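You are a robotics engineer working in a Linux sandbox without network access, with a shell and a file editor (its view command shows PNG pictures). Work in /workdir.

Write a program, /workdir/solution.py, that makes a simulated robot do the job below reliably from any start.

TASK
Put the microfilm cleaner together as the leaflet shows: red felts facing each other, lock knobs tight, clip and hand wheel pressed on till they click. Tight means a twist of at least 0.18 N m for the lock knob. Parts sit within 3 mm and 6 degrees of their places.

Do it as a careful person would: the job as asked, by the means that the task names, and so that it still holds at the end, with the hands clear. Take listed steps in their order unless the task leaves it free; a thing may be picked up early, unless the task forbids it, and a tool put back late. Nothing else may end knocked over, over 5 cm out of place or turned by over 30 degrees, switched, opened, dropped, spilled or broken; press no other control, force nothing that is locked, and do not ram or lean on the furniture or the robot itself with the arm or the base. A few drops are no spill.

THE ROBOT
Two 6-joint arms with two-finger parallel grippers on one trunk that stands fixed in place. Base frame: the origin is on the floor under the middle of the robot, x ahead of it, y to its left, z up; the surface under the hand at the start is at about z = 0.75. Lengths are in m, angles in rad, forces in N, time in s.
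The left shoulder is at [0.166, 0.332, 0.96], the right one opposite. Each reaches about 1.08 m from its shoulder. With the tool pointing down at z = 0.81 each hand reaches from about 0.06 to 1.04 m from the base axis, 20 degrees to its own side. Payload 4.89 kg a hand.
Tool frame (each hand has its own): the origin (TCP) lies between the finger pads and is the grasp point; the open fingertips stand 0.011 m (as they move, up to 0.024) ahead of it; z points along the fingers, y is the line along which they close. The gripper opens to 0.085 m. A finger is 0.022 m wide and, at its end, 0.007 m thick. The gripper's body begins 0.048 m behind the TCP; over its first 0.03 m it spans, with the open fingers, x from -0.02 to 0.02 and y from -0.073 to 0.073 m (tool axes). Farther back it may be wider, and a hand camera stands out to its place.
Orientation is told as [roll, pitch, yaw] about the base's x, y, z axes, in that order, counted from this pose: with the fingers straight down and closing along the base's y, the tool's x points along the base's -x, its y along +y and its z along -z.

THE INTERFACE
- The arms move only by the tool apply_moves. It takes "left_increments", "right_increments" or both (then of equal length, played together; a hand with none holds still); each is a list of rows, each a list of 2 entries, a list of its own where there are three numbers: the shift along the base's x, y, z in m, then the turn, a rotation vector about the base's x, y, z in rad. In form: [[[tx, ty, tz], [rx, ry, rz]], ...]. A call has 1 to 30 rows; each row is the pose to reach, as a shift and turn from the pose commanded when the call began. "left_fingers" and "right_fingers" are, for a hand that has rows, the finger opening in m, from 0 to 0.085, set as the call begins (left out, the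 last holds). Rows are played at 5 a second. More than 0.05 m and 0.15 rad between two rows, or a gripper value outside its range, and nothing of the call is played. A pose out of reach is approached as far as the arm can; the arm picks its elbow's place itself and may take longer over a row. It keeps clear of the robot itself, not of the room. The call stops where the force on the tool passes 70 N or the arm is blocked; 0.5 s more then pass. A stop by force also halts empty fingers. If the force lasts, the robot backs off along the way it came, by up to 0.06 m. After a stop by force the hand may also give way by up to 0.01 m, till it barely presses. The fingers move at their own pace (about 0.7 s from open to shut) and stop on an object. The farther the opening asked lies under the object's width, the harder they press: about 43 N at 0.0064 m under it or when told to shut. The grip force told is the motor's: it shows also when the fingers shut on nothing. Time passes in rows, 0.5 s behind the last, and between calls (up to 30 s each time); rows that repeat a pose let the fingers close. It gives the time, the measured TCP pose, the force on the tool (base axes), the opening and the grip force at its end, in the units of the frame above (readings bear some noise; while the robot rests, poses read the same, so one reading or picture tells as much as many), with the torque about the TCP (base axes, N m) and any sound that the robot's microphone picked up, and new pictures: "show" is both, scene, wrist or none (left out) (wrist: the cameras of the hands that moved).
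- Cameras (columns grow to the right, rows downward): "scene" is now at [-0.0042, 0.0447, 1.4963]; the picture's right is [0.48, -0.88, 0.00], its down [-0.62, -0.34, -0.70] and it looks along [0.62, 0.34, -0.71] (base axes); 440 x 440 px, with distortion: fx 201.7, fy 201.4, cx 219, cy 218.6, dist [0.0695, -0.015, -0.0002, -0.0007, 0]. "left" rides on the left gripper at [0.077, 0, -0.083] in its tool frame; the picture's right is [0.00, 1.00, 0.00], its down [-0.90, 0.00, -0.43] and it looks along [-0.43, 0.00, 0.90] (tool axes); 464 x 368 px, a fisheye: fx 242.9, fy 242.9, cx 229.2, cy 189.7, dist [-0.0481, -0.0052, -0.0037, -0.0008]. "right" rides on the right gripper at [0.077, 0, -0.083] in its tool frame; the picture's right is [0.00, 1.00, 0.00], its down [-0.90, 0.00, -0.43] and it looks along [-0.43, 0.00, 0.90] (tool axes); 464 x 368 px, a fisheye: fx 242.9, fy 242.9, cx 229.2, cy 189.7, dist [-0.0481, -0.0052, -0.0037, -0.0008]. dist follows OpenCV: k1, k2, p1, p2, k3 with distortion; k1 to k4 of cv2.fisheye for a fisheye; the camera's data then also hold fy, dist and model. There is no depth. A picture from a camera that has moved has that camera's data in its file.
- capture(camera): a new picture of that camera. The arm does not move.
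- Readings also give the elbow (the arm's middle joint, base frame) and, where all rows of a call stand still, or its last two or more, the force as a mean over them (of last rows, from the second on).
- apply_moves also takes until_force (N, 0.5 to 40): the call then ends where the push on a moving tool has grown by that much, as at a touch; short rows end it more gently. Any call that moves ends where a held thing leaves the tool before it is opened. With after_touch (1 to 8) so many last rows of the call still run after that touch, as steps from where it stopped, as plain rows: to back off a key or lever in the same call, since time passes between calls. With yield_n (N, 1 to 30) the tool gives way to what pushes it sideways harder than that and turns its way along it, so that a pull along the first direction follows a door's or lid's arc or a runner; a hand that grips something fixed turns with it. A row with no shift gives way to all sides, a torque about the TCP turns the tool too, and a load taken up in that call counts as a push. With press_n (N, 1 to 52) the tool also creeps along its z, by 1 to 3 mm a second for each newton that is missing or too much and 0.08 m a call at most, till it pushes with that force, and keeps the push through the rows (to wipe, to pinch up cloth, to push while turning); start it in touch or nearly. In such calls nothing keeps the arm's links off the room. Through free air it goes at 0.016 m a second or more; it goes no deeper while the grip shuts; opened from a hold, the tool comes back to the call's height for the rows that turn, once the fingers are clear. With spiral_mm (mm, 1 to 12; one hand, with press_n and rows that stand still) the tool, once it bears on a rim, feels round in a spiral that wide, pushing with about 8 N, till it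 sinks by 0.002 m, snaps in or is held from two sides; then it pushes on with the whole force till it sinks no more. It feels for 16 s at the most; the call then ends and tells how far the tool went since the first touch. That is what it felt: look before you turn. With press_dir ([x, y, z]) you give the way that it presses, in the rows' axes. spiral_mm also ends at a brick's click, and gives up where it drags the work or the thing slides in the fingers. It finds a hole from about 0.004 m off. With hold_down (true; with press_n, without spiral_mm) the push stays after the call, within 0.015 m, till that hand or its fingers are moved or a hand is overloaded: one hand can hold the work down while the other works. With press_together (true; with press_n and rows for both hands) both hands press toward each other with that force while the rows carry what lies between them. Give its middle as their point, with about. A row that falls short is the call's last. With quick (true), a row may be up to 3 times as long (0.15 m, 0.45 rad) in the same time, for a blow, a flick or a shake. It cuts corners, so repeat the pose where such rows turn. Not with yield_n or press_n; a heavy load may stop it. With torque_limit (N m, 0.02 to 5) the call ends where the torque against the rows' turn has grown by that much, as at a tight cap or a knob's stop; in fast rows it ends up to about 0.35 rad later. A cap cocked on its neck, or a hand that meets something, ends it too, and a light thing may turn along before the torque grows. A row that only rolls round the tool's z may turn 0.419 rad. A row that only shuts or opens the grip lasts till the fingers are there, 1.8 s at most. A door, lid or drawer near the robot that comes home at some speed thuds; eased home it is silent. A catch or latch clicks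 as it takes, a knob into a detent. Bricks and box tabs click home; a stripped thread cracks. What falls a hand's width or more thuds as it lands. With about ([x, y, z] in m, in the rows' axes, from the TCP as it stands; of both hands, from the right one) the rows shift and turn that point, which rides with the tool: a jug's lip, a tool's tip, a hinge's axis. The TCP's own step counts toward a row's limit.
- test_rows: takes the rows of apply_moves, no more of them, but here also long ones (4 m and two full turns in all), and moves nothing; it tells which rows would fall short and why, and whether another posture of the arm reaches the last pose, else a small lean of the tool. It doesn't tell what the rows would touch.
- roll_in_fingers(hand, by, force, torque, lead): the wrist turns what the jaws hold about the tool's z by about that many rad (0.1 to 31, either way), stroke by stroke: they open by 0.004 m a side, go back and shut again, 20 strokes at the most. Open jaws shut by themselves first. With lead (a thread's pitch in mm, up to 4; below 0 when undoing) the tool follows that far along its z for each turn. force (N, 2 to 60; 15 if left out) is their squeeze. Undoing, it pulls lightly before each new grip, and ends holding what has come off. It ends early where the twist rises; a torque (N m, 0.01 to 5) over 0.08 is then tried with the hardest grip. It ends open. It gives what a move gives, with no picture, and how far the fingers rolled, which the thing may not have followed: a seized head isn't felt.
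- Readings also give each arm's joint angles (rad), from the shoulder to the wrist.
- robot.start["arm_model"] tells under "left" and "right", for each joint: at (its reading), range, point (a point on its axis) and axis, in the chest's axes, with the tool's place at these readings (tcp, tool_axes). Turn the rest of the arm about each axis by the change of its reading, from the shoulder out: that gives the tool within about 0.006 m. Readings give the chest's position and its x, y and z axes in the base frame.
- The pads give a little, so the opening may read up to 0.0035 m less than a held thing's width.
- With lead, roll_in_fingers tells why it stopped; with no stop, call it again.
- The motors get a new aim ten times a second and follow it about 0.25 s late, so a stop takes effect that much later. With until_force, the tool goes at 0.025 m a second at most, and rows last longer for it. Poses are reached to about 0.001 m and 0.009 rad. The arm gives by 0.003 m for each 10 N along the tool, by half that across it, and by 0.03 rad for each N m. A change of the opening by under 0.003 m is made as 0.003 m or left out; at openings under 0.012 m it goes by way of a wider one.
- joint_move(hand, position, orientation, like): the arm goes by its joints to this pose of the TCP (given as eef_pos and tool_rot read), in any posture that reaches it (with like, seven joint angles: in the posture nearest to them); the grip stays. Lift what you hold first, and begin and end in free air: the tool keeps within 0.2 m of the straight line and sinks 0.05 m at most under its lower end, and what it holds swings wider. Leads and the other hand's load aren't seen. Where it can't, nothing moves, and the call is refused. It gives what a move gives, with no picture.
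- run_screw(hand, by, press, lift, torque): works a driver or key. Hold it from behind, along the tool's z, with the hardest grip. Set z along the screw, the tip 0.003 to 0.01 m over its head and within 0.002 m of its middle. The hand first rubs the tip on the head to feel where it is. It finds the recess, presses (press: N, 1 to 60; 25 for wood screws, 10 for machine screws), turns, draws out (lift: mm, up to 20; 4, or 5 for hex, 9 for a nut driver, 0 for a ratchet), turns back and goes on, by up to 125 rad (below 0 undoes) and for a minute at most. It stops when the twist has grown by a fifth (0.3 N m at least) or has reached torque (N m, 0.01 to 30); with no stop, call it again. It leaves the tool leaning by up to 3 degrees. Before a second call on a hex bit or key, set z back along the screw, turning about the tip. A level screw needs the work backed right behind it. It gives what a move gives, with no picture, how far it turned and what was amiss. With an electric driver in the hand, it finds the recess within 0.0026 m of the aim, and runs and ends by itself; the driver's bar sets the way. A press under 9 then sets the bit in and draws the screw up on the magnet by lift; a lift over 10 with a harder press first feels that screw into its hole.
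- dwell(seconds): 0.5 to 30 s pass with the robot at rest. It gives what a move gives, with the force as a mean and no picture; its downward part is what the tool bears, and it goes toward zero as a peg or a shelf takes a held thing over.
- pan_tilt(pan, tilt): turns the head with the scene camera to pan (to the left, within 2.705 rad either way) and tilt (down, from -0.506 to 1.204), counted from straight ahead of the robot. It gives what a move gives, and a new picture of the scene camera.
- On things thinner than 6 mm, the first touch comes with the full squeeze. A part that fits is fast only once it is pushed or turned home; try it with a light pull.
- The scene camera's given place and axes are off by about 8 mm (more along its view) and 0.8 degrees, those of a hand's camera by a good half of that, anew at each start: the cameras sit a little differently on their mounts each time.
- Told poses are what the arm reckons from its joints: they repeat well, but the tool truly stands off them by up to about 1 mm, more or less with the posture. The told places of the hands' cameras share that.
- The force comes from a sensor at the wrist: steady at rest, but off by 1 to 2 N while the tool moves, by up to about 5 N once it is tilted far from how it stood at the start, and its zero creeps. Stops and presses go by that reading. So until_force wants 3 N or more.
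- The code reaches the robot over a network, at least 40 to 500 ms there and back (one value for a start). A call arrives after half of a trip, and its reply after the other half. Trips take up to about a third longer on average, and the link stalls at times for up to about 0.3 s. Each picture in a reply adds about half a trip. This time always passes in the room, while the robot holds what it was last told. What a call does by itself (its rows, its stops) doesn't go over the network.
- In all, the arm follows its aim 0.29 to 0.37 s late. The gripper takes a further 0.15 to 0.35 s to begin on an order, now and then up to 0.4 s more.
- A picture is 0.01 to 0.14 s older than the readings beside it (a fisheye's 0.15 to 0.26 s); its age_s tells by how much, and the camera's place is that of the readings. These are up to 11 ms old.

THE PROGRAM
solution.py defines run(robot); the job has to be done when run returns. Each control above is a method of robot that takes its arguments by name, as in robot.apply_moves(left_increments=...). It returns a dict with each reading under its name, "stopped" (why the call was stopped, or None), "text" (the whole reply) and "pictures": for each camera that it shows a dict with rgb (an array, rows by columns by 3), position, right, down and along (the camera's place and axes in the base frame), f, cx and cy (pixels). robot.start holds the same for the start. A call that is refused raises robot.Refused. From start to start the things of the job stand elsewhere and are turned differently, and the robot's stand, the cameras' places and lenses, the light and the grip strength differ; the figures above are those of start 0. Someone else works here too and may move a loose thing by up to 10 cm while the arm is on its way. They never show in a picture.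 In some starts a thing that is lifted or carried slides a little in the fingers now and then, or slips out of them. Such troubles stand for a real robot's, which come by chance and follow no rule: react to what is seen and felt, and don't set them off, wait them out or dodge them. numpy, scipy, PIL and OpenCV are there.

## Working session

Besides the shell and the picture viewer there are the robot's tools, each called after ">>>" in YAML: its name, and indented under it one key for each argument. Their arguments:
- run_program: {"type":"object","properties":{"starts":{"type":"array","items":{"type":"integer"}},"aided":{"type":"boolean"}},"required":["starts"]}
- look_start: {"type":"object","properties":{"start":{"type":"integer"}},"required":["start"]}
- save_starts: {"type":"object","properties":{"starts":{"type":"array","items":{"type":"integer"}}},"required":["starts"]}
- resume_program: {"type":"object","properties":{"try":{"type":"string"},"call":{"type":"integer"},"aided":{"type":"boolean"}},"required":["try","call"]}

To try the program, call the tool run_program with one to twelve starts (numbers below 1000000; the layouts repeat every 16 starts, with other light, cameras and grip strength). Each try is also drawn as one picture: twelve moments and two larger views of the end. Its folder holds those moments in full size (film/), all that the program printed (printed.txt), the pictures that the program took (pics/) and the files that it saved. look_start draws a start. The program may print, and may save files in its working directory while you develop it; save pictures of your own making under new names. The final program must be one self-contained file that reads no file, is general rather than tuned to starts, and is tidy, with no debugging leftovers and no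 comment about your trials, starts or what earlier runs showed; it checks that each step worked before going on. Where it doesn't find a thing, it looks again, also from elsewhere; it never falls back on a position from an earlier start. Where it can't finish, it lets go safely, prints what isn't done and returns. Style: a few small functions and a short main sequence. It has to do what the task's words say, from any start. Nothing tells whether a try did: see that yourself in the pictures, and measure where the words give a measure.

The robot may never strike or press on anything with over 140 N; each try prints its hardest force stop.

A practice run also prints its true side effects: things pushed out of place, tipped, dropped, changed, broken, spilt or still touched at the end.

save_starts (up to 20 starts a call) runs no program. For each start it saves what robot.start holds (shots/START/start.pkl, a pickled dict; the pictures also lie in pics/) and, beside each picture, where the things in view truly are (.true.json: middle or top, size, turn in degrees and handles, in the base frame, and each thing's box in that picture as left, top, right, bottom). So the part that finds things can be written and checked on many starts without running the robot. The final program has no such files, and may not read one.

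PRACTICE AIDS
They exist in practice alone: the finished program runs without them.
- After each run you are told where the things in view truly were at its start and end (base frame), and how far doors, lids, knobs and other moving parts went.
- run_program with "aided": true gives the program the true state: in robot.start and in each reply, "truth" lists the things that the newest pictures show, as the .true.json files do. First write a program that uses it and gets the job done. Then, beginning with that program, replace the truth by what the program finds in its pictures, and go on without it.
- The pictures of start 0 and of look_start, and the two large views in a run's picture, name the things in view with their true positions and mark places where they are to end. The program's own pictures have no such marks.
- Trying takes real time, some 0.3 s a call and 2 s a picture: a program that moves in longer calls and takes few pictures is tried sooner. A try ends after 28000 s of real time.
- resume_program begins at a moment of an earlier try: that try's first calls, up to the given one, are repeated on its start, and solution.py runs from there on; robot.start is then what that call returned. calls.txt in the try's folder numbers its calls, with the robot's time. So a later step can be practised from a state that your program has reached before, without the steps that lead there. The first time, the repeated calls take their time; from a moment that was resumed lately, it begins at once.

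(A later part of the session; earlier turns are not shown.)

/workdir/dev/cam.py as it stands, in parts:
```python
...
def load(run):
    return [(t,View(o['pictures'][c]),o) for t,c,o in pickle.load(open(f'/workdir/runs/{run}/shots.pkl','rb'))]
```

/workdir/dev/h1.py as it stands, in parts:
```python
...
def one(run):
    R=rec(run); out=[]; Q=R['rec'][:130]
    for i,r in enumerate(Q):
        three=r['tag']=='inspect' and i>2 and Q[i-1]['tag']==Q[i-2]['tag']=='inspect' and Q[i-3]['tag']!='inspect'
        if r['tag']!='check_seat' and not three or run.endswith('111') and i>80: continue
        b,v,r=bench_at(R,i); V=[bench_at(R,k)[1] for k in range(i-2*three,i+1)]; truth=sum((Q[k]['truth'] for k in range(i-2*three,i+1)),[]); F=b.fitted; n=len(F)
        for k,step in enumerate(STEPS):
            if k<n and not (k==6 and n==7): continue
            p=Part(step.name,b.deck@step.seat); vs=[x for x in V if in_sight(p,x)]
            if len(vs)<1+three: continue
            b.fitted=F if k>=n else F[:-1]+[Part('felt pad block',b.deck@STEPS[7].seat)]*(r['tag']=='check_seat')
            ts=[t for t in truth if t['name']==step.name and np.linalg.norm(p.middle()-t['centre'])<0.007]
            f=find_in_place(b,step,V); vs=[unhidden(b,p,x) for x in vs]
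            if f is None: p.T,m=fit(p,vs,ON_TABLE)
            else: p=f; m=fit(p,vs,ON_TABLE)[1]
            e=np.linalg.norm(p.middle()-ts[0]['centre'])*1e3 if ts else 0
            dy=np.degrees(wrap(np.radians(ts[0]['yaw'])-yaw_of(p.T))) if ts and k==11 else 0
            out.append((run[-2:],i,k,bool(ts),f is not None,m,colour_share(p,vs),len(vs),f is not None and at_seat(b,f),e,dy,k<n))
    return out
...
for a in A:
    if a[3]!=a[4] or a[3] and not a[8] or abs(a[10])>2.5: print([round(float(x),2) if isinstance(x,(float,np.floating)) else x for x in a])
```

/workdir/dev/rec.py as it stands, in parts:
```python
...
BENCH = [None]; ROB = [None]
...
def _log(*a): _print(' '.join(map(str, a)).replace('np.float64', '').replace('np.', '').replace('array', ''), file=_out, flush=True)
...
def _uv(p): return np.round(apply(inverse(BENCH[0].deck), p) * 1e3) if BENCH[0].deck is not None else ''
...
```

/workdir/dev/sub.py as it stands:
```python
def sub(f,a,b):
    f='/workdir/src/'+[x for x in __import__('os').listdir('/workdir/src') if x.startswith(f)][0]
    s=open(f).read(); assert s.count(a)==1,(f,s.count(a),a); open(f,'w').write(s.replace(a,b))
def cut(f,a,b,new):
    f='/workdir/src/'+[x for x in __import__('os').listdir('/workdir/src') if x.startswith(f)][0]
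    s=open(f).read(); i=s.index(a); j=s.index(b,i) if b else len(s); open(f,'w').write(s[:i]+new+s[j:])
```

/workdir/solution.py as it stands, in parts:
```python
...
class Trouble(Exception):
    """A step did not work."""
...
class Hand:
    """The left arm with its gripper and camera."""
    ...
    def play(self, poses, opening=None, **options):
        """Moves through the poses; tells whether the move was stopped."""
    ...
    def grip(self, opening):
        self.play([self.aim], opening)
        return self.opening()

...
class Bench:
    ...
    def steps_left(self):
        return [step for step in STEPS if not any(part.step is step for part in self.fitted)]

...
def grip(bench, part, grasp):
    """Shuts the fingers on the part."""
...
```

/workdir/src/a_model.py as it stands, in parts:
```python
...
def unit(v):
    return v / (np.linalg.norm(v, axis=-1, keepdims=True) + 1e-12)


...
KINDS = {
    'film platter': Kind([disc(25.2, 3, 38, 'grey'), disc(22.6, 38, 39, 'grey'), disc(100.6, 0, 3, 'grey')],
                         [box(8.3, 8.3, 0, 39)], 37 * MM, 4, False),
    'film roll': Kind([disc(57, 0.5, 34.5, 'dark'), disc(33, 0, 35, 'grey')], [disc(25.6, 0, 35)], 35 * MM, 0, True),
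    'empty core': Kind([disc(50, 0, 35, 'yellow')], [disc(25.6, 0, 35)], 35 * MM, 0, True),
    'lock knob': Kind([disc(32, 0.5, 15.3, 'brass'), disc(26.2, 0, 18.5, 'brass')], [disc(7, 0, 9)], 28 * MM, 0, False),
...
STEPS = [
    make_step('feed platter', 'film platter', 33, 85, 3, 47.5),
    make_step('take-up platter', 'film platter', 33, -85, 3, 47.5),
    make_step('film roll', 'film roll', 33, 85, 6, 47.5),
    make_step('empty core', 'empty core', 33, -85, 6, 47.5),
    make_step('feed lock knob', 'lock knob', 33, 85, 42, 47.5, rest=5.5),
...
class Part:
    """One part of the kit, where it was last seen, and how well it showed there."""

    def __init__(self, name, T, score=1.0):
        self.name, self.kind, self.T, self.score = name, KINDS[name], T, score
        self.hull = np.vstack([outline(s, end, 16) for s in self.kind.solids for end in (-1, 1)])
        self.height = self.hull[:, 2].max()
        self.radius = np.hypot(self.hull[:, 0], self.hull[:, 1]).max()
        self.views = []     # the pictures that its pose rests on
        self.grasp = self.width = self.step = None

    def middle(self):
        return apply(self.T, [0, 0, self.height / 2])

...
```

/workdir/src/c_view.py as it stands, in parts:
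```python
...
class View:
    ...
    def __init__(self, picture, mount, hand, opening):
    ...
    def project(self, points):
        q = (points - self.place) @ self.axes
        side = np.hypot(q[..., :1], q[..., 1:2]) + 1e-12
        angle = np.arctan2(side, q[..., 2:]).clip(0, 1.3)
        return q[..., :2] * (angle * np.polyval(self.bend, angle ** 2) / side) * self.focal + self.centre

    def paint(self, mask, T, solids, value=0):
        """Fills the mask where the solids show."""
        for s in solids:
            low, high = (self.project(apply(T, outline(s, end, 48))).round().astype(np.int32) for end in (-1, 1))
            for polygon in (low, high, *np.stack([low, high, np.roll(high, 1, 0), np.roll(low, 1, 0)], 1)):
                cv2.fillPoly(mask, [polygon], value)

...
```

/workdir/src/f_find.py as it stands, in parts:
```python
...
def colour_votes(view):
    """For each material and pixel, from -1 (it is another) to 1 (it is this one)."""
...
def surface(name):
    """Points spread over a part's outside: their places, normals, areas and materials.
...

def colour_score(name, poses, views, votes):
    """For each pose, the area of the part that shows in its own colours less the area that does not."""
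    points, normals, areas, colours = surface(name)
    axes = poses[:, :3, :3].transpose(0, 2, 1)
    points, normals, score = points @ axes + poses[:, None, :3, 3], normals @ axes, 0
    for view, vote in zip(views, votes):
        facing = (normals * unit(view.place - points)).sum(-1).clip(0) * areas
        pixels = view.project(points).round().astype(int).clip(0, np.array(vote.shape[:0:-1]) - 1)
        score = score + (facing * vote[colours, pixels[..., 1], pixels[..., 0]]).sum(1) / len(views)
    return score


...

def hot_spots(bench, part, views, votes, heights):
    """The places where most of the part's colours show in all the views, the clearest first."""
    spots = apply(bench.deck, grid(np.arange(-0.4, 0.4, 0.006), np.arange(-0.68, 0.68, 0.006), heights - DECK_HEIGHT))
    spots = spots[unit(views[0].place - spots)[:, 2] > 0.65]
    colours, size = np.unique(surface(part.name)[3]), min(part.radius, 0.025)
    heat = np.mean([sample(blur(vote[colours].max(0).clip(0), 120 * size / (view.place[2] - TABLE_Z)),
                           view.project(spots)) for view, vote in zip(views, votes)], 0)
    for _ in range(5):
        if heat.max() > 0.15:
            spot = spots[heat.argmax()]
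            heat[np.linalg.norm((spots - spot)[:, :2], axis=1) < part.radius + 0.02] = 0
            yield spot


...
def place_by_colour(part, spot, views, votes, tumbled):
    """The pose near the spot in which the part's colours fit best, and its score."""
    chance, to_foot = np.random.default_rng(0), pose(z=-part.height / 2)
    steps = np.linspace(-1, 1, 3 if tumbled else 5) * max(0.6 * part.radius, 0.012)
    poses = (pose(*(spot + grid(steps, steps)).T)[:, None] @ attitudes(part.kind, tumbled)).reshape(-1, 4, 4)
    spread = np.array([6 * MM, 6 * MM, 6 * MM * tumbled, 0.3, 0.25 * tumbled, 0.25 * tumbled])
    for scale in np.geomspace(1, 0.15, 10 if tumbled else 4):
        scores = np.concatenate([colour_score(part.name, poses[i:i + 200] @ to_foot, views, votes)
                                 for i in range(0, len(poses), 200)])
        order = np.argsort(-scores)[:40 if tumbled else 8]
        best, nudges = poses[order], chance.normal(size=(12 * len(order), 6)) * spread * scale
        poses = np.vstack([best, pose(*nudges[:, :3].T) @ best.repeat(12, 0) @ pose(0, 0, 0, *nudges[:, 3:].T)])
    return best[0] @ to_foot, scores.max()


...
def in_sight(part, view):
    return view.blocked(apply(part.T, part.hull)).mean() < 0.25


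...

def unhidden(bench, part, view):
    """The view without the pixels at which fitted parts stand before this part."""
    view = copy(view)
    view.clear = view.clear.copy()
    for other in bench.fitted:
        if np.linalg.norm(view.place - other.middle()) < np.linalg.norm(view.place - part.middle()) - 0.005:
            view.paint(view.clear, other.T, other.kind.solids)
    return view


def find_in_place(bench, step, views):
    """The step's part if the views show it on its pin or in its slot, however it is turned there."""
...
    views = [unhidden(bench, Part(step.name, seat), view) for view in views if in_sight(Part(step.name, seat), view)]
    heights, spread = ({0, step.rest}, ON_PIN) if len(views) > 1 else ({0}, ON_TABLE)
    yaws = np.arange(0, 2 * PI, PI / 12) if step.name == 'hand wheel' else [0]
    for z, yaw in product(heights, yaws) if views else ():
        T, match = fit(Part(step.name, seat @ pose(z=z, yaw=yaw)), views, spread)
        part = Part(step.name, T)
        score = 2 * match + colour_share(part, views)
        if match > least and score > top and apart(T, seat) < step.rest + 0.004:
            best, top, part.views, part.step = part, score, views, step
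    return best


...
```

View /tmp/a.png

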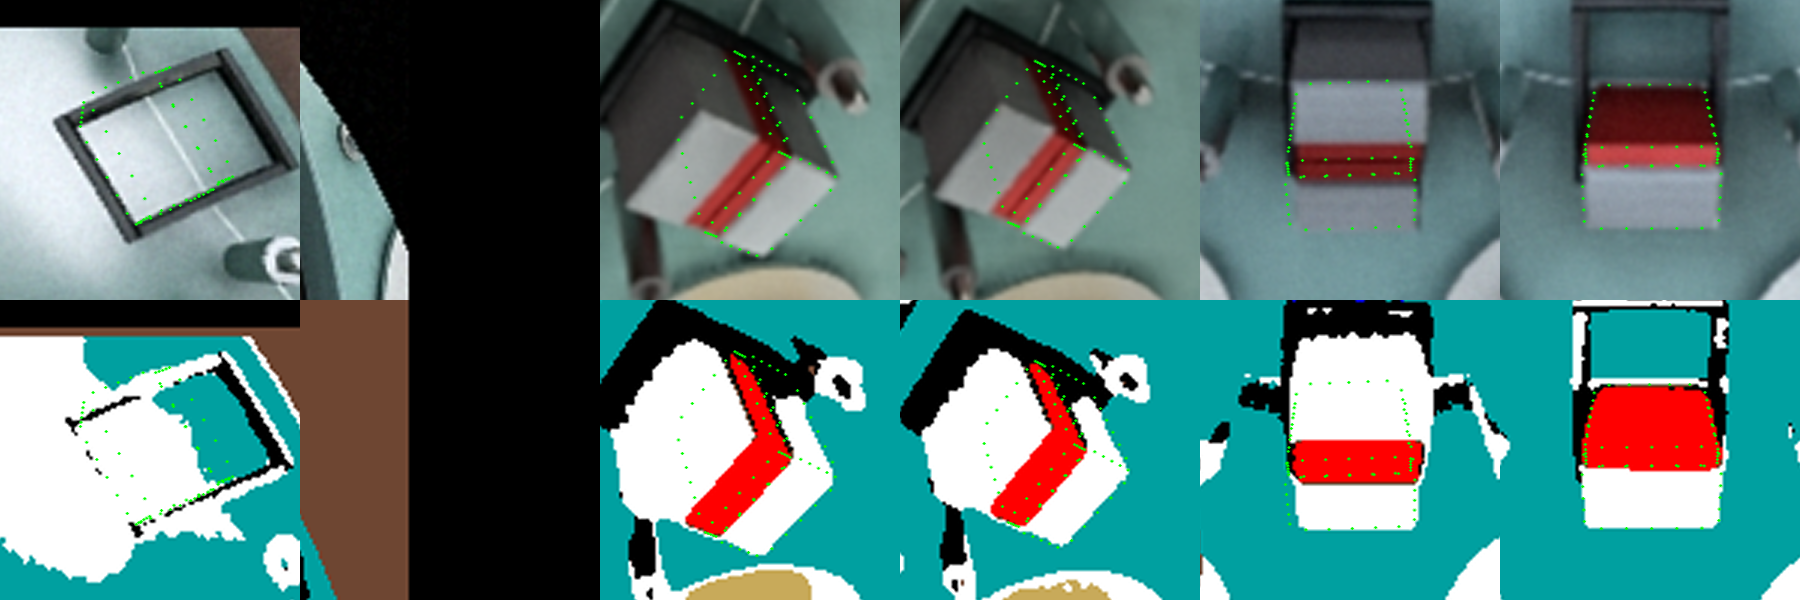

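```bash
cd /workdir/dev; python3 - <<'E'
from sub import *
cut('f','def colour_score','def hot_spots','''def colour_areas(name, poses, views, votes):
    """For each pose and point of the part's outside, the area that shows: in its own colour, or negative if not."""
    points, normals, areas, colours = surface(name)
    axes = poses[:, :3, :3].transpose(0, 2, 1)
    points, normals, shown = points @ axes + poses[:, None, :3, 3], normals @ axes, 0
    for view, vote in zip(views, votes):
        facing = (normals * unit(view.place - points)).sum(-1).clip(0) * areas
        pixels = view.project(points).round().astype(int).clip(0, np.array(vote.shape[:0:-1]) - 1)
        shown = shown + facing * vote[colours, pixels[..., 1], pixels[..., 0]] / len(views)
    return shown


def colour_share(part, views):
    """From -1 to 1, how well the views show the part's colours; a small patch of another colour counts much."""
    votes = [colour_votes(view) for view in views]
    seen = [np.broadcast_to(view.clear, vote.shape) for view, vote in zip(views, votes)]
    own, whole = (np.bincount(surface(part.name)[3], colour_areas(part.name, part.T[None], views, images)[0])
                  for images in (votes, seen))
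    weights = whole ** 0.3
    return weights @ (own / (whole + 1e-9)) / (weights.sum() + 1e-9)


''')
sub('f',"[colour_score(part.name, poses[i:i + 200] @ to_foot, views, votes)\n","[colour_areas(part.name, poses[i:i + 200] @ to_foot, views, votes).sum(1)\n")
cut('f','def unhidden','    heights, spread','''def unhidden(bench, part, view):
    """The view without the pixels at which the parts of other steps stand before this part."""
    view, reach = copy(view), np.linalg.norm(view.place - part.middle())
    view.clear = view.clear.copy()
    for other in bench.trail.values():
        if other.step is not part.step and np.linalg.norm(view.place - other.middle()) < reach - 0.005:
            view.paint(view.clear, other.T, other.kind.solids)
    return view


def find_in_place(bench, step, views):
    """The step's part if the views show it on its pin or in its slot, however it is turned there."""
    least = 0.33 if bench.hand.fast else 0.48       # a part that was felt to be fast need not show so well
    seat, best, top = bench.deck @ step.seat, None, 3 * least
    model = Part(step.name, seat, step=step)
    views = [unhidden(bench, model, view) for view in views if in_sight(model, view)]
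''')
sub('f',"        part = Part(step.name, T)\n        score","        part = Part(step.name, T, step=step)\n        score")
sub('f',"best, top, part.views, part.step = part, score, views, step","best, top, part.views = part, score, views")
sub('a',"""    def __init__(self, name, T, score=1.0):
        self.name, self.kind, self.T, self.score = name, KINDS[name], T, score""","""    def __init__(self, name, T, score=1.0, step=None):
        self.name, self.kind, self.T, self.score, self.step = name, KINDS[name], T, score, step""")
sub('a',"self.grasp = self.width = self.step = None","self.grasp = self.width = None")
s=open('h1.py').read()
s=s.replace("p=Part(step.name,b.deck@step.seat); vs","p=Part(step.name,b.deck@step.seat,step=step); vs")
s=s.replace("            ts=[t for","            b.trail=dict(enumerate(b.fitted+[Part('felt pad block',b.deck@STEPS[7].seat)]*(k==6 and sum(t['name'].startswith('felt') and t['centre'][2]>0.79 for t in r['truth'])==2)))\n            ts=[t for")
s=s.replace("if a[3]!=a[4] or a[3] and not a[8] or","if a[3]!=a[4] or a[3] and not a[8] and a[2]!=11 or")
open('h1.py','w').write(s)
E
cd ..; grep -n colour_score src/*; time python3 dev/h1.py 020 021 015
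```

```text
feed platter       25 min [0.58 0.99] med [0.7 1. ] err 2.3 | neg 4 [0.23 0.38] | 2m+s 2.15 0.84 [0.23 0.38]
take-up platter    25 min [0.64 0.98] med [0.77 1.  ] err 2.4 | neg 20 [ 0.3  -0.84] | 2m+s 2.29 -0.27 [ 0.29 -0.85]
film roll          25 min [0.84 0.3 ] med [0.92 0.48] err 2.2 | neg 52 [0.32 0.31] | 2m+s 2.13 0.86 [0.28 0.31]
empty core         25 min [0.58 0.57] med [0.84 0.69] err 1.9 | neg 76 [ 0.42 -1.  ] | 2m+s 1.79 -0.17 [ 0.42 -1.  ]
feed lock knob     26 min [0.43 0.8 ] med [0.65 0.99] err 2.1 | neg 96 [0.53 0.92] | 2m+s 1.67 1.98 [0.53 0.92]
take-up lock knob  24 min [0.46 0.21] med [0.67 0.81] err 2.2 | neg 106 [ 0.45 -0.56] | 2m+s 1.32 0.13 [ 0.45 -0.76]
far felt           58 min [0.4  0.54] med [0.76 0.86] err 2.8 | neg 167 [0.63 0.01] | 2m+s 1.47 1.28 [0.63 0.01]
near felt          33 min [0.67 0.46] med [0.77 0.7 ] err 1.9 | neg 192 [0.61 0.05] | 2m+s 1.86 1.18 [0.58 0.02]
pad clip           22 min [0.62 0.99] med [0.83 1.  ] err 2.0 | neg 156 [ 0.48 -0.99] | 2m+s 2.25 -0.05 [ 0.48 -1.  ]
dust roller        22 min [0.75 0.99] med [0.87 1.  ] err 2.2 | neg 186 [ 0.4  -0.91] | 2m+s 2.5 -0.19 [ 0.4 -1. ]
guide roller       21 min [0.63 0.95] med [0.68 1.  ] err 2.3 | neg 219 [0.38 1.  ] | 2m+s 2.25 1.42 [0.22 0.99]
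hand wheel         38 min [0.64 0.66] med [0.76 0.71] err 1.8 | neg 183 [ 0.29 -0.61] | 2m+s 1.99 -0.06 [ 0.29 -0.63]
['72', 97, 6, True, True, 0.51, 0.7, 1, np.False_, 1.3, 0, True]
['76', 39, 4, True, False, 0.43, 0.8, 1, False, 1.15, 0, False]
['76', 47, 5, True, False, 0.46, 0.87, 1, False, 1.17, 0, False]
['17', 47, 5, True, False, 0.55, 0.21, 1, False, 0.87, 0, False]
['20', 64, 6, True, False, 0.4, 0.68, 1, False, 2.51, 0, True]
['73', 68, 6, True, False, 0.48, 0.76, 1, False, 1.22, 0, True]
['75', 60, 6, True, False, 0.47, 0.7, 1, False, 2.41, 0, True]
real	5m0.499s
user	9m12.276s
sys	0m16.317s
```

```bash
cd /workdir; cat > dev/drop.py <<'E'


# ---------------------------------------------------------------- DEV: lets go of carried parts
_follow = Hand.follow; _DROPPED = Counter(); _RNG = [None]; DROP_P = 0.55
def _dropping(self, corners, opening=None):
    b = BENCH[0]
    if _RNG[0] is None: _RNG[0] = np.random.default_rng(int(ROB[0].start['pictures']['left']['rgb'].sum()) + SEED)
    if b.load and _sys._getframe(1).f_code.co_name == 'travel' and len(corners) > 5:
        w = b.steps_left()[0].words; _DROPPED[w] += 1
        if _DROPPED[w] == 1 and _RNG[0].random() < DROP_P:
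            k = int(len(corners) * _RNG[0].random() ** 0.8)
            _follow(self, corners[:k + 1])
            self.play(corners[k + 1:k + 4] or [self.aim] * 3, b.load.width + 0.005)
            self.grip(0)
            _log('   DROP', w, _uv(self.aim[:3, 3]))
            raise Trouble('drop')
    return _follow(self, corners, opening)
Hand.follow = _dropping
_say = print
def print(*a):
    s = ' '.join(map(str, a))
    if 'Stopped' in s or 'put together' in s: _say(s[:90])
    else: _log('!!', s[:90], 'call', ROB[0].n, 't', ROB[0].last['clock'], _uv(ROB[0].last['left_eef_pos']))
E
(cat src/*.py dev/rec.py dev/drop.py; echo "SEED = 1") > solution.py; python3 -c "import ast;ast.parse(open('solution.py').read())"; python3 -c "
import pickle;s=pickle.load(open('shots/0/start.pkl','rb'));print(s['pictures'].keys())"
```

```text
dict_keys(['scene', 'right', 'left'])
```

>>> run_program:
  starts: [111,112,128,129,130,131,132,133,134,135]
  aided: true

```text
start 111: the program ran to its end; ended at 516 s after 222 calls; force stops 0; side effects: none; picture: runs/022_start111/film.png
truly, at the start (base frame, m): film platter middle [0.717, 0.697, 0.769], turned -108.0 degrees; film platter middle [0.824, 0.028, 0.769], turned -25.0 degrees; film roll middle [0.635, -0.093, 0.767], turned -139.0 degrees; empty core middle [0.552, 0.749, 0.767], turned -111.0 degrees; guide roller middle [0.697, 0.802, 0.77], turned -115.0 degrees; dust roller middle [0.451, 0.687, 0.769], turned 179.0 degrees; felt pad block middle [0.659, 0.078, 0.77], turned 54.0 degrees; felt pad block middle [0.589, 0.04, 0.77], turned 130.0 degrees; lock knob middle [0.434, 0.511, 0.759], turned -125.0 degrees; lock knob middle [0.474, 0.159, 0.759], turned -133.0 degrees; pad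 clip middle [0.799, 0.902, 0.756], turned -172.0 degrees; hand wheel middle [0.395, 0.253, 0.77], turned 19.0 degrees; cleaner deck middle [0.61, 0.4, 0.79], turned -90.0 degrees; leaflet middle [0.818, 0.394, 0.883], turned -89.0 degrees
truly, at the end (base frame, m): film platter middle [0.643, 0.485, 0.802], turned -86.0 degrees; film platter middle [0.603, 0.217, 0.79], turned -1.0 degrees; film roll middle [0.635, -0.093, 0.767], turned -139.0 degrees; empty core middle [0.552, 0.749, 0.767], turned -111.0 degrees; guide roller middle [0.697, 0.802, 0.77], turned -115.0 degrees; dust roller middle [0.451, 0.687, 0.769], turned 179.0 degrees; felt pad block middle [0.659, 0.078, 0.77], turned 54.0 degrees; felt pad block middle [0.589, 0.04, 0.77], turned 130.0 degrees; lock knob middle [0.434, 0.511, 0.759], turned -125.0 degrees; lock knob middle [0.474, 0.159, 0.759], turned -133.0 degrees; pad clip middle [0.799, 0.902, 0.756], turned -172.0 degrees; hand wheel middle [0.395, 0.253, 0.77], turned 19.0 degrees; cleaner deck middle [0.61, 0.4, 0.79], turned -90.0 degrees; leaflet middle [0.818, 0.394, 0.883], turned -89.0 degrees
truly, parts that move: lamp three post turns from -25 (shut) to 25 (open) degrees: 0 at the start, 0 to 0 on the way, 0 at the end
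Stopped: the take-up platter could not be fitted. Not done: take-up platter, film roll, em

start 112: the program ran to its end; ended at 1104 s after 578 calls; force stops 0; side effects: none; picture: runs/022_start112/film.png
truly, at the start (base frame, m): film platter middle [0.908, 0.858, 0.769], turned 105.0 degrees; film platter middle [0.75, 0.143, 0.769], turned -54.0 degrees; film roll middle [0.491, 0.044, 0.767], turned 169.0 degrees; empty core middle [0.66, 0.8, 0.767], turned -84.0 degrees; guide roller middle [0.633, 0.858, 0.77], turned -70.0 degrees; dust roller middle [0.574, 0.742, 0.769], turned -138.0 degrees; felt pad block middle [0.661, 0.04, 0.77], turned 31.0 degrees; felt pad block middle [0.573, 0.225, 0.77], turned 165.0 degrees; lock knob middle [0.919, 0.723, 0.759], turned -88.0 degrees; lock knob middle [0.432, 0.191, 0.759], turned -23.0 degrees; pad clip middle [0.749, 0.744, 0.756], turned -78.0 degrees; hand wheel middle [0.926, 0.13, 0.77], turned -61.0 degrees; cleaner deck middle [0.66, 0.45, 0.79], turned -90.0 degrees
truly, at the end (base frame, m): film platter middle [0.693, 0.535, 0.802], turned 90.0 degrees; film platter middle [0.692, 0.365, 0.802], turned 0.0 degrees; film roll middle [0.692, 0.534, 0.803], turned -139.0 degrees; empty core middle [0.692, 0.365, 0.803], turned 168.0 degrees; guide roller middle [0.606, 0.38, 0.803], turned -95.0 degrees; dust roller middle [0.606, 0.56, 0.802], turned -146.0 degrees; felt pad block middle [0.595, 0.455, 0.8], turned 90.0 degrees; felt pad block middle [0.617, 0.455, 0.8], turned 90.0 degrees; lock knob middle [0.693, 0.365, 0.831], turned 29.0 degrees; lock knob middle [0.693, 0.535, 0.831], turned 102.0 degrees; pad clip middle [0.606, 0.455, 0.827], turned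 -90.0 degrees; hand wheel middle [0.606, 0.324, 0.803], turned -91.0 degrees; cleaner deck middle [0.66, 0.45, 0.79], turned -90.0 degrees; leaflet middle [0.879, 0.45, 0.883], turned -90.0 degrees
truly, parts that move: lamp three post turns from -25 (shut) to 25 (open) degrees: 0 at the start, 0 to 0 on the way, 0 at the end; lamp three shade turns from -50 (shut) to 50 (open) degrees: 0 at the start, 0 to 0 on the way, 0 at the end

start 128: the program ran to its end; ended at 1122 s after 552 calls; force stops 0; side effects: none; picture: runs/022_start128/film.png
truly, at the start (base frame, m): film platter middle [0.908, 0.858, 0.769], turned 105.0 degrees; film platter middle [0.75, 0.143, 0.769], turned -54.0 degrees; film roll middle [0.491, 0.044, 0.767], turned 169.0 degrees; empty core middle [0.66, 0.8, 0.767], turned -84.0 degrees; guide roller middle [0.633, 0.858, 0.77], turned -70.0 degrees; dust roller middle [0.574, 0.742, 0.769], turned -138.0 degrees; felt pad block middle [0.661, 0.04, 0.77], turned 31.0 degrees; felt pad block middle [0.573, 0.225, 0.77], turned 165.0 degrees; lock knob middle [0.919, 0.723, 0.759], turned -88.0 degrees; lock knob middle [0.432, 0.191, 0.759], turned -23.0 degrees; pad clip middle [0.749, 0.744, 0.756], turned -78.0 degrees; hand wheel middle [0.926, 0.13, 0.77], turned -61.0 degrees; cleaner deck middle [0.66, 0.45, 0.79], turned -90.0 degrees; leaflet middle [0.879, 0.45, 0.883], turned -90.0 degrees
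truly, at the end (base frame, m): film platter middle [0.693, 0.535, 0.802], turned 91.0 degrees; film platter middle [0.693, 0.365, 0.802], turned 0.0 degrees; film roll middle [0.693, 0.534, 0.803], turned -147.0 degrees; empty core middle [0.693, 0.365, 0.803], turned -165.0 degrees; guide roller middle [0.606, 0.38, 0.803], turned -90.0 degrees; dust roller middle [0.605, 0.56, 0.802], turned -145.0 degrees; felt pad block middle [0.595, 0.455, 0.8], turned -90.0 degrees; felt pad block middle [0.616, 0.455, 0.8], turned 90.0 degrees; lock knob middle [0.693, 0.365, 0.831], turned 93.0 degrees; lock knob middle [0.693, 0.535, 0.831], turned 117.0 degrees; pad clip middle [0.606, 0.455, 0.827], turned -90.0 degrees; hand wheel middle [0.606, 0.324, 0.803], turned -91.0 degrees; cleaner deck middle [0.66, 0.45, 0.79], turned -90.0 degrees; leaflet middle [0.879, 0.45, 0.883], turned -90.0 degrees
truly, parts that move: lamp three post turns from -25 (shut) to 25 (open) degrees: 0 at the start, 0 to 0 on the way, 0 at the end; lamp three shade turns from -50 (shut) to 50 (open) degrees: 0 at the start, 0 to 0 on the way, 0 at the end

start 129: the program ran to its end; ended at 956 s after 476 calls; force stops 0; side effects: none; picture: runs/022_start129/film.png
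truly, at the start (base frame, m): film platter middle [0.413, 0.614, 0.769], turned 2.0 degrees; film platter middle [0.612, -0.071, 0.769], turned -86.0 degrees; film roll middle [0.766, -0.063, 0.767], turned -51.0 degrees; empty core middle [0.644, 0.568, 0.767], turned 101.0 degrees; guide roller middle [0.854, 0.641, 0.77], turned -143.0 degrees; dust roller middle [0.763, 0.755, 0.769], turned 7.0 degrees; felt pad block middle [0.435, 0.097, 0.77], turned -23.0 degrees; felt pad block middle [0.718, 0.027, 0.77], turned -7.0 degrees; lock knob middle [0.631, 0.693, 0.759], turned -117.0 degrees; lock knob middle [0.578, -0.182, 0.759], turned -143.0 degrees; pad clip middle [0.751, 0.605, 0.756], turned 41.0 degrees; hand wheel middle [0.637, 0.084, 0.77], turned -160.0 degrees; cleaner deck middle [0.61, 0.3, 0.79], turned -90.0 degrees; leaflet middle [0.816, 0.293, 0.883], turned -89.0 degrees
truly, at the end (base frame, m): film platter middle [0.643, 0.385, 0.802], turned 0.0 degrees; film platter middle [0.642, 0.215, 0.802], turned -90.0 degrees; film roll middle [0.642, 0.385, 0.803], turned -38.0 degrees; empty core middle [0.643, 0.215, 0.803], turned 63.0 degrees; guide roller middle [0.556, 0.23, 0.803], turned -172.0 degrees; dust roller middle [0.555, 0.41, 0.802], turned -24.0 degrees; felt pad block middle [0.567, 0.305, 0.8], turned 91.0 degrees; felt pad block middle [0.545, 0.305, 0.8], turned -90.0 degrees; lock knob middle [0.643, 0.385, 0.831], turned 38.0 degrees; lock knob middle [0.643, 0.215, 0.831], turned 46.0 degrees; pad clip middle [0.556, 0.305, 0.827], turned 90.0 degrees; hand wheel middle [0.556, 0.174, 0.803], turned -91.0 degrees; cleaner deck middle [0.61, 0.3, 0.79], turned -90.0 degrees; leaflet middle [0.816, 0.293, 0.883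], turned -89.0 degrees
truly, parts that move: lamp three post turns from -25 (shut) to 25 (open) degrees: 0 at the start, 0 to 0 on the way, 0 at the end; lamp three shade turns from -50 (shut) to 50 (open) degrees: 0 at the start, 0 to 0 on the way, 0 at the end

start 130: the program ran to its end; ended at 1626 s after 724 calls; force stops 0; side effects: none; picture: runs/022_start130/film.png
truly, at the start (base frame, m): film platter middle [0.635, 0.695, 0.769], turned -97.0 degrees; film platter middle [0.788, -0.007, 0.769], turned 1.0 degrees; film roll middle [0.666, -0.015, 0.767], turned 18.0 degrees; empty core middle [0.478, 0.822, 0.767], turned -37.0 degrees; guide roller middle [0.661, 0.828, 0.77], turned -112.0 degrees; dust roller middle [0.893, 0.731, 0.769], turned 58.0 degrees; felt pad block middle [0.509, -0.004, 0.77], turned -22.0 degrees; felt pad block middle [0.656, 0.168, 0.77], turned 173.0 degrees; lock knob middle [0.465, 0.603, 0.759], turned 72.0 degrees; lock knob middle [0.588, 0.179, 0.759], turned 143.0 degrees; pad clip middle [0.52, 0.715, 0.756], turned -46.0 degrees; hand wheel middle [0.659, 0.076, 0.77], turned -157.0 degrees; cleaner deck middle [0.61, 0.4, 0.79], turned -90.0 degrees
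truly, at the end (base frame, m): film platter middle [0.642, 0.485, 0.802], turned -91.0 degrees; film platter middle [0.643, 0.315, 0.802], turned 0.0 degrees; film roll middle [0.642, 0.485, 0.803], turned 86.0 degrees; empty core middle [0.643, 0.315, 0.803], turned -97.0 degrees; guide roller middle [0.556, 0.33, 0.803], turned -106.0 degrees; dust roller middle [0.555, 0.51, 0.802], turned 37.0 degrees; felt pad block middle [0.546, 0.405, 0.8], turned -90.0 degrees; lock knob middle [0.643, 0.485, 0.831], turned 169.0 degrees; lock knob middle [0.643, 0.315, 0.831], turned -105.0 degrees; pad clip middle [0.556, 0.405, 0.827], turned -90.0 degrees; hand wheel middle [0.556, 0.274, 0.803], turned -87.0 degrees; cleaner deck middle [0.61, 0.4, 0.79], turned -90.0 degrees; leaflet middle [0.829, 0.4, 0.883], turned -90.0 degrees
truly, parts that move: lamp three post turns from -25 (shut) to 25 (open) degrees: 0 at the start, 0 to 0 on the way, 0 at the end; lamp three shade turns from -50 (shut) to 50 (open) degrees: 0 at the start, 0 to 0 on the way, 0 at the end

start 131: the program ran to its end; ended at 1471 s after 629 calls; force stops 0; side effects: none; picture: runs/022_start131/film.png
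truly, at the start (base frame, m): film platter middle [0.676, 0.724, 0.769], turned -120.0 degrees; film platter middle [0.683, 0.099, 0.769], turned -63.0 degrees; film roll middle [0.447, 0.3, 0.767], turned 128.0 degrees; empty core middle [0.433, 0.54, 0.767], turned -177.0 degrees; guide roller middle [0.47, 0.787, 0.77], turned -153.0 degrees; dust roller middle [0.662, 0.86, 0.769], turned -171.0 degrees; felt pad block middle [0.886, 0.131, 0.77], turned 104.0 degrees; felt pad block middle [0.685, -0.048, 0.77], turned -4.0 degrees; lock knob middle [0.874, 0.666, 0.759], turned -164.0 degrees; lock knob middle [0.825, -0.01, 0.759], turned -142.0 degrees; pad clip middle [0.759, 0.906, 0.756], turned -139.0 degrees; hand wheel middle [0.571, 0.021, 0.77], turned -10.0 degrees; cleaner deck middle [0.61, 0.4, 0.79], turned -90.0 degrees
truly, at the end (base frame, m): film platter middle [0.643, 0.485, 0.802], turned 177.0 degrees; film platter middle [0.643, 0.315, 0.802], turned -90.0 degrees; film roll middle [0.642, 0.486, 0.803], turned 151.0 degrees; empty core middle [0.643, 0.315, 0.803], turned 178.0 degrees; felt pad block middle [0.886, 0.131, 0.77], turned 104.0 degrees; felt pad block middle [0.685, -0.048, 0.77], turned -4.0 degrees; lock knob middle [0.64, 0.358, 0.801], turned 166.0 degrees; lock knob middle [0.642, 0.485, 0.831], turned 50.0 degrees; hand wheel middle [0.571, 0.021, 0.77], turned -10.0 degrees; cleaner deck middle [0.61, 0.4, 0.79], turned -90.0 degrees; leaflet middle [0.829, 0.4, 0.883], turned -90.0 degrees
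truly, parts that move: lamp three post turns from -25 (shut) to 25 (open) degrees: 0 at the start, 0 to 0 on the way, 0 at the end; lamp three shade turns from -50 (shut) to 50 (open) degrees: 0 at the start, 0 to 0 on the way, 0 at the end
Stopped: the take-up lock knob could not be fitted. Not done: take-up lock knob, far felt,

start 132: the program ran to its end; ended at 1301 s after 547 calls; force stops 0; side effects: none; picture: runs/022_start132/film.png
truly, at the start (base frame, m): film platter middle [0.592, 0.628, 0.769], turned -176.0 degrees; film platter middle [0.442, 0.117, 0.769], turned -91.0 degrees; film roll middle [0.699, 0.119, 0.767], turned -149.0 degrees; empty core middle [0.697, 0.777, 0.767], turned -62.0 degrees; guide roller middle [0.867, 0.615, 0.77], turned -87.0 degrees; dust roller middle [0.714, 0.625, 0.769], turned -110.0 degrees; felt pad block middle [0.648, -0.038, 0.77], turned 105.0 degrees; felt pad block middle [0.603, -0.102, 0.77], turned 162.0 degrees; lock knob middle [0.848, 0.696, 0.759], turned 75.0 degrees; lock knob middle [0.807, -0.157, 0.759], turned -144.0 degrees; pad clip middle [0.515, 0.755, 0.756], turned -105.0 degrees; hand wheel middle [0.842, -0.023, 0.77], turned 159.0 degrees; cleaner deck middle [0.66, 0.35, 0.79], turned -90.0 degrees
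truly, at the end (base frame, m): film platter middle [0.693, 0.435, 0.802], turned -178.0 degrees; film platter middle [0.693, 0.265, 0.802], turned -91.0 degrees; film roll middle [0.692, 0.435, 0.803], turned -128.0 degrees; empty core middle [0.693, 0.265, 0.803], turned 142.0 degrees; guide roller middle [0.867, 0.615, 0.77], turned -87.0 degrees; dust roller middle [0.716, 0.628, 0.769], turned -107.0 degrees; felt pad block middle [0.617, 0.355, 0.8], turned -90.0 degrees; felt pad block middle [0.596, 0.355, 0.8], turned 90.0 degrees; lock knob middle [0.693, 0.435, 0.831], turned 174.0 degrees; lock knob middle [0.693, 0.265, 0.831], turned -4.0 degrees; pad clip middle [0.583, 0.462, 0.786], turned -96.0 degrees; hand wheel middle [0.842, -0.023, 0.77], turned 159.0 degrees; cleaner deck middle [0.66, 0.35, 0.79], turned -90.0 degrees; leaflet middle [0.87, 0.356, 0.883], turned -88.0 degrees
truly, parts that move: lamp three post turns from -25 (shut) to 25 (open) degrees: 0 at the start, 0 to 0 on the way, 0 at the end; lamp three shade turns from -50 (shut) to 50 (open) degrees: 0 at the start, 0 to 0 on the way, 0 at the end
Stopped: the pad clip could not be fitted. Not done: pad clip, dust roller, guide roller,

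start 133: the program ran to its end; ended at 978 s after 468 calls; force stops 0; side effects: none; picture: runs/022_start133/film.png
truly, at the start (base frame, m): film platter middle [0.797, 0.687, 0.769], turned -82.0 degrees; film platter middle [0.706, 0.149, 0.769], turned -62.0 degrees; film roll middle [0.604, -0.009, 0.767], turned -56.0 degrees; empty core middle [0.918, 0.694, 0.767], turned -29.0 degrees; guide roller middle [0.882, 0.78, 0.77], turned 110.0 degrees; dust roller middle [0.615, 0.64, 0.769], turned 58.0 degrees; felt pad block middle [0.756, 0.024, 0.77], turned -17.0 degrees; felt pad block middle [0.869, 0.035, 0.77], turned 85.0 degrees; lock knob middle [0.777, 0.877, 0.759], turned -149.0 degrees; lock knob middle [0.467, 0.21, 0.759], turned -160.0 degrees; pad clip middle [0.68, 0.789, 0.756], turned -21.0 degrees; hand wheel middle [0.831, -0.033, 0.77], turned 111.0 degrees; cleaner deck middle [0.66, 0.4, 0.79], turned -90.0 degrees
truly, at the end (base frame, m): film platter middle [0.693, 0.485, 0.802], turned -90.0 degrees; film platter middle [0.692, 0.315, 0.802], turned -90.0 degrees; film roll middle [0.692, 0.485, 0.803], turned -1.0 degrees; empty core middle [0.692, 0.315, 0.803], turned -49.0 degrees; guide roller middle [0.606, 0.33, 0.803], turned 153.0 degrees; dust roller middle [0.605, 0.51, 0.802], turned 126.0 degrees; felt pad block middle [0.616, 0.405, 0.8], turned 90.0 degrees; felt pad block middle [0.595, 0.405, 0.8], turned -90.0 degrees; lock knob middle [0.693, 0.315, 0.831], turned -92.0 degrees; lock knob middle [0.693, 0.485, 0.831], turned -41.0 degrees; pad clip middle [0.606, 0.405, 0.827], turned 90.0 degrees; hand wheel middle [0.606, 0.274, 0.803], turned -89.0 degrees; cleaner deck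 middle [0.66, 0.4, 0.79], turned -90.0 degrees; leaflet middle [0.879, 0.4, 0.883], turned -90.0 degrees
truly, parts that move: lamp three post turns from -25 (shut) to 25 (open) degrees: 0 at the start, 0 to 0 on the way, 0 at the end; lamp three shade turns from -50 (shut) to 50 (open) degrees: 0 at the start, 0 to 0 on the way, 0 at the end

start 134: the program ran to its end; ended at 958 s after 428 calls; force stops 0; side effects: none; picture: runs/022_start134/film.png
truly, at the start (base frame, m): film platter middle [0.486, 0.727, 0.769], turned 115.0 degrees; film platter middle [0.692, -0.017, 0.769], turned -95.0 degrees; film roll middle [0.473, 0.071, 0.767], turned 150.0 degrees; empty core middle [0.864, 0.593, 0.767], turned -129.0 degrees; guide roller middle [0.691, 0.536, 0.77], turned 158.0 degrees; dust roller middle [0.703, 0.784, 0.769], turned 67.0 degrees; felt pad block middle [0.807, -0.035, 0.77], turned -6.0 degrees; felt pad block middle [0.442, -0.103, 0.77], turned -178.0 degrees; lock knob middle [0.63, 0.549, 0.759], turned 37.0 degrees; lock knob middle [0.78, -0.157, 0.759], turned -106.0 degrees; pad clip middle [0.699, 0.633, 0.756], turned -136.0 degrees; hand wheel middle [0.535, -0.019, 0.77], turned 114.0 degrees; cleaner deck middle [0.61, 0.3, 0.79], turned -90.0 degrees; leaflet middle [0.829, 0.3, 0.883], turned -90.0 degrees; lamp three post middle [1.03, 0.45, 1.012], turned to 0.0 degrees (shut -25.0, open 25.0)
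truly, at the end (base frame, m): film platter middle [0.643, 0.385, 0.802], turned 90.0 degrees; film platter middle [0.643, 0.215, 0.802], turned -89.0 degrees; film roll middle [0.245, 0.172, 0.779], turned 8.0 degrees; empty core middle [0.864, 0.593, 0.767], turned -129.0 degrees; guide roller middle [0.691, 0.536, 0.77], turned 158.0 degrees; dust roller middle [0.703, 0.784, 0.769], turned 67.0 degrees; felt pad block middle [0.807, -0.035, 0.77], turned -6.0 degrees; felt pad block middle [0.442, -0.103, 0.77], turned -178.0 degrees; lock knob middle [0.647, 0.547, 0.759], turned 43.0 degrees; lock knob middle [0.78, -0.157, 0.759], turned -106.0 degrees; pad clip middle [0.699, 0.633, 0.756], turned -136.0 degrees; hand wheel middle [0.535, -0.019, 0.77], turned 114.0 degrees; cleaner deck middle [0.61, 0.3, 0.79], turned -90.0 degrees; leaflet middle [0.829, 0.3, 0.883], turned -90.0 degrees
truly, parts that move: lamp three post turns from -25 (shut) to 25 (open) degrees: 0 at the start, 0 to 0 on the way, 0 at the end
Stopped: the film roll could not be fitted. Not done: film roll, empty core, feed lock kno

start 135: the program ran to its end; ended at 2220 s after 961 calls; force stops 0; side effects: none; picture: runs/022_start135/film.png
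truly, at the start (base frame, m): film platter middle [0.855, 0.694, 0.769], turned -21.0 degrees; film platter middle [0.62, 0.011, 0.769], turned 60.0 degrees; film roll middle [0.421, -0.074, 0.767], turned 25.0 degrees; empty core middle [0.865, 0.555, 0.767], turned 2.0 degrees; guide roller middle [0.72, 0.722, 0.77], turned 38.0 degrees; dust roller middle [0.673, 0.63, 0.769], turned -43.0 degrees; felt pad block middle [0.682, -0.194, 0.77], turned 112.0 degrees; felt pad block middle [0.512, -0.06, 0.77], turned -63.0 degrees; lock knob middle [0.458, 0.551, 0.759], turned 134.0 degrees; lock knob middle [0.847, -0.087, 0.759], turned 161.0 degrees; pad clip middle [0.377, 0.497, 0.756], turned 78.0 degrees; hand wheel middle [0.769, -0.043, 0.77], turned -129.0 degrees; cleaner deck middle [0.61, 0.3, 0.79], turned -90.0 degrees; leaflet middle [0.819, 0.282, 0.883], turned -90.0 degrees
truly, at the end (base frame, m): film platter middle [0.642, 0.215, 0.802], turned -91.0 degrees; film platter middle [0.642, 0.385, 0.802], turned 90.0 degrees; film roll middle [0.642, 0.385, 0.803], turned 81.0 degrees; empty core middle [0.642, 0.215, 0.803], turned 64.0 degrees; guide roller middle [0.555, 0.23, 0.803], turned -6.0 degrees; dust roller middle [0.555, 0.41, 0.802], turned -145.0 degrees; felt pad block middle [0.545, 0.305, 0.8], turned -90.0 degrees; felt pad block middle [0.566, 0.305, 0.8], turned 90.0 degrees; lock knob middle [0.643, 0.385, 0.831], turned -138.0 degrees; lock knob middle [0.643, 0.215, 0.831], turned 178.0 degrees; pad clip middle [0.556, 0.305, 0.827], turned 90.0 degrees; hand wheel middle [0.556, 0.174, 0.803], turned -91.0 degrees; cleaner deck middle [0.61, 0.3, 0.79], turned -90.0 degrees; leaflet middle [0.819, 0.282, 0.883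], turned -90.0 degrees
truly, parts that move: lamp three post turns from -25 (shut) to 25 (open) degrees: 0 at the start, 0 to 0 on the way, 0 at the end; lamp three shade turns from -50 (shut) to 50 (open) degrees: 0 at the start, 0 to 0 on the way, 0 at the end
```

```bash
cd /workdir; grep -c DROP runs/022*/log.txt | tr '\n' ' '; echo; for s in 112 132; do echo == $s; awk '/^far felt/{p=1} /^pad clip/{p=0} p' runs/022_start$s/log.txt | cut -c1-150 | head -48; done
```

```text
runs/022_start111/log.txt:1 runs/022_start112/log.txt:6 runs/022_start128/log.txt:5 runs/022_start129/log.txt:5 runs/022_start130/log.txt:7 runs/022_start131/log.txt:2 runs/022_start132/log.txt:4 runs/022_start133/log.txt:5 runs/022_start134/log.txt:3 runs/022_start135/log.txt:9 
== 112
far felt t 633.2 call 340 #75 spot [ -87. -225.  -10.] -> [ -87. -225.  -10.] views 1 | true [-0.7 -0.5 -0.5] tilt 0/0 dyaw 0.4 loose 6
    measure 0.94  | true [-0.7  0.6 -0.5] tilt 0/0 dyaw 0.1
    measure 0.93  | true [-0.7  0.6 -0.6] tilt 0/0 dyaw 0.2
    load [0.94, 0.91, 0.54, 0.56] #78   | true [-0.1 -0.6  0.4] tilt 0/0 dyaw -0.8
    lower True [ 0.6 -0.1 -0. ] call 353
    in place far felt 1 (True_, (0.78), 1.0, ' | true [-0.4  0.6 -0.5] tilt 0/0 dyaw 0.8') #79
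    in place far felt 1 (True_, (0.78), 1.0, ' | true [-0.4  0.6 -0.5] tilt 0/0 dyaw 0.8') #79
near felt t 665.5 call 359 #80 spot [   2. -410.  -10.] -> [   1. -410.  -10.] views 1 | true [-1.  -0.3 -0.5] tilt 0/0 dyaw -0.5 loose 5
    measure 0.87  | true [ 0.5  0.9 -0.6] tilt 0/0 dyaw -0.0
    measure 0.86  | true [ 0.4  0.9 -0.6] tilt 0/0 dyaw -0.0
   DROP near felt [-67.   5.  99.]
!! near felt: drop call 369 t 687.4 [-66.   4.  99.]
    in place far felt 3 (True_, (0.61), 0.82, ' | true [-0.8 -0.5  0. ] tilt 0/0 dyaw 0.7') #85
far felt t 703.2 call 378 #85 spot [-44.   5.  20.] -> [-43.   5.  20.] views 3 | true [-0.8 -0.5  0. ] tilt 0/0 dyaw 0.7 loose 4
    in place near felt 3 None #88
near felt t 717.8 call 384 #88 spot [-64.   4. -10.] -> None loose 3
    in place near felt 3 None #96
near felt t 750.3 call 400 #96 spot [-289.  204.  -10.] -> [-297.  199.  -15.] views 3 | true [-0.2 -0.8 -0.1] tilt 90/90 dyaw -90.3 loose 5
    ferry felt pad block ((0.0), (0.0), ([-220.,  360.,  -15.]))
    measure 0.92  | true [-0.3 -0.7 -0. ] tilt 90/90 dyaw -90.1
    measure 0.91  | true [-0.3 -0.7 -0.1] tilt 90/90 dyaw -90.2
    in place near felt 3 None #101
near felt t 787.0 call 417 #101 spot [-230.  343.  -15.] -> [-230.  342.  -15.] views 3 | true [-0.1 -0.5 -0.2] tilt 90/90 dyaw -89.9 loose 5
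    ferry felt pad block ((0.53), (1.05), ([-250.,  300.,  -30.]))
    measure 0.82  | true [-0.7 -0.1 -0. ] tilt 90/90 dyaw -90.1
    measure 0.82  | true [-0.8 -0.1 -0.2] tilt 90/90 dyaw -90.2
    in place near felt 3 None #106
near felt t 827.3 call 434 #106 spot [-250.  300.  -10.] -> [-251.  299.  -10.] views 3 | true [-0.6 -0.4 -0.3] tilt 180/0 dyaw -179.7 loose 5
    measure 0.9  | true [ 0.3  0.5 -0.5] tilt 180/0 dyaw -179.8
    measure 0.89  | true [ 0.2  0.6 -0.5] tilt 180/0 dyaw -179.8
    load [1.0, 1.0, 0.96, 0.33] #109   | true [-0.8 -0.6 -2.3] tilt 179/0 dyaw 179.7
    lower True [ 0.1 -0.2  2.1] call 447
    in place near felt 1 (True_, (0.69), 0.88, ' | true [-0.6  0.2 -0.5] tilt 180/0 dyaw 179.2') #110
    in place far felt 1 (True_, (0.55), 0.79, ' | true [-2.   0.4 -0.5] tilt 0/0 dyaw -0.2') #110
    in place near felt 1 (True_, (0.69), 0.88, ' | true [-0.6  0.2 -0.5] tilt 180/0 dyaw 179.2') #110
== 132
far felt t 687.0 call 298 #72 spot [ -12. -388.  -10.] -> [ -12. -388.  -10.] views 1 | true [ 0.  -0.4 -0.4] tilt 0/0 dyaw -0.4 loose 6
    measure 0.91  | true [ 0.  -0.3 -0.5] tilt 0/0 dyaw -0.3
    measure 0.88  | true [ 0.1 -0.3 -0.6] tilt 0/0 dyaw -0.4
   DROP far felt [ -20. -256.   66.]
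!! far felt: drop call 308 t 709.2 [ -20. -257.   66.]
    in place far felt 3 None #77
far felt t 730.2 call 317 #77 spot [ -22. -257.  -10.] -> [ -26. -286.  -15.] views 3 | true [-0.5 -0.7 -0.5] tilt 90/89 dyaw -89.0 loose 6
    ferry felt pad block ((0.76), (0.79), ([ -40., -300.,  -30.]))
    measure 0.9  | true [-0.1 -0.3 -0.4] tilt 90/90 dyaw -90.1
    measure 0.87  | true [ 0.1 -0.4 -0.4] tilt 90/90 dyaw -90.1
    in place far felt 3 None #82
far felt t 778.4 call 334 #82 spot [ -40. -300.  -10.] -> [ -39. -301.  -10.] views 3 | true [-0.1  0.3 -0.3] tilt 180/0 dyaw -179.9 loose 6
    measure 0.91  | true [ 0.1 -0.4 -0.4] tilt 180/0 dyaw -179.7
    measure 0.91  | true [ 0.  -0.4 -0.4] tilt 180/0 dyaw -179.7
    load [0.91, 0.91, 0.91, 0.46] #85   | true [-0.2 -0.2  0.2] tilt 180/0 dyaw 179.8
    lower True [-0.1 -0.2  0.1] call 347
    in place far felt 1 (True_, (0.91), 0.99, ' | true [-0.1 -0.4 -0.4] tilt 180/0 dyaw -179.8') #86
    in place far felt 1 (True_, (0.91), 0.99, ' | true [-0.1 -0.4 -0.4] tilt 180/0 dyaw -179.8') #86
near felt t 820.2 call 353 #87 spot [ -57. -452.  -10.] -> [ -57. -452.  -10.] views 1 | true [ 0.1  0.2 -0.4] tilt 0/0 dyaw 0.6 loose 5
    measure 0.81  | true [-0.3 -0.1 -0.4] tilt 0/0 dyaw 0.3
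    measure 0.86  | true [-0.2 -0.2 -0.2] tilt 0/0 dyaw 0.1
   DROP near felt [-67.   5.  99.]
!! near felt: drop call 363 t 844.9 [-67.   5.  99.]
    in place far felt 3 (True_, (0.64), 0.8, ' | true [-0.3 -0.3 -0.1] tilt 180/0 dyaw -179.9') #92
far felt t 863.4 call 372 #92 spot [-44.   5.  20.] -> [-43.   5.  20.] views 3 | true [-0.3 -0.3 -0.1] tilt 180/0 dyaw -179.9 loose 5
    in place near felt 3 None #95
near felt t 880.4 call 378 #95 spot [-65.   5. -10.] -> None loose 5
    in place near felt 3 None #98
near felt t 900.1 call 384 #98 spot [-213.  -60.  -20.] -> [-212.  -60.  -20.] views 3 | true [ 0.  -0.7 -0.4] tilt 90/90 dyaw -178.0 loose 5
    ferry felt pad block ((0.52), (1.05), ([-250., -180.,  -30.]))
    measure 0.77  | true [-0.7  0.   0.2] tilt 90/89 dyaw 179.6
    measure 0.79  | true [-0.8  0.1  0.2] tilt 90/90 dyaw 179.4
    in place near felt 3 None #103
near felt t 951.9 call 401 #103 spot [-250. -180.  -10.] -> [-251. -180.  -10.] views 3 | true [ 0.2 -0.3 -0.4] tilt 180/0 dyaw 179.9 loose 5
    measure 0.93  | true [-0.2 -0.4 -0.3] tilt 180/0 dyaw -180.0
    measure 0.89  | true [-0.2 -0.4 -0.3] tilt 180/0 dyaw 180.0
    load [0.76, 0.76, 0.24, 0.17] #106   | true [ 0.2 -0.5 -0.3] tilt 180/0 dyaw -179.9
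    lower True [0.3 0.4 0.1] call 414
    in place near felt 1 (True_, (0.82), 0.82, ' | true [ 0.6 -0.5 -0.4] tilt 180/0 dyaw 179.3') #107
    in place far felt 1 (True_, (0.85), 0.69, ' | true [-1.1  0.5 -0.4] tilt 180/0 dyaw 179.7') #107
    in place near felt 1 (True_, (0.82), 0.82, ' | true [ 0.6 -0.5 -0.4] tilt 180/0 dyaw 179.3') #107
```

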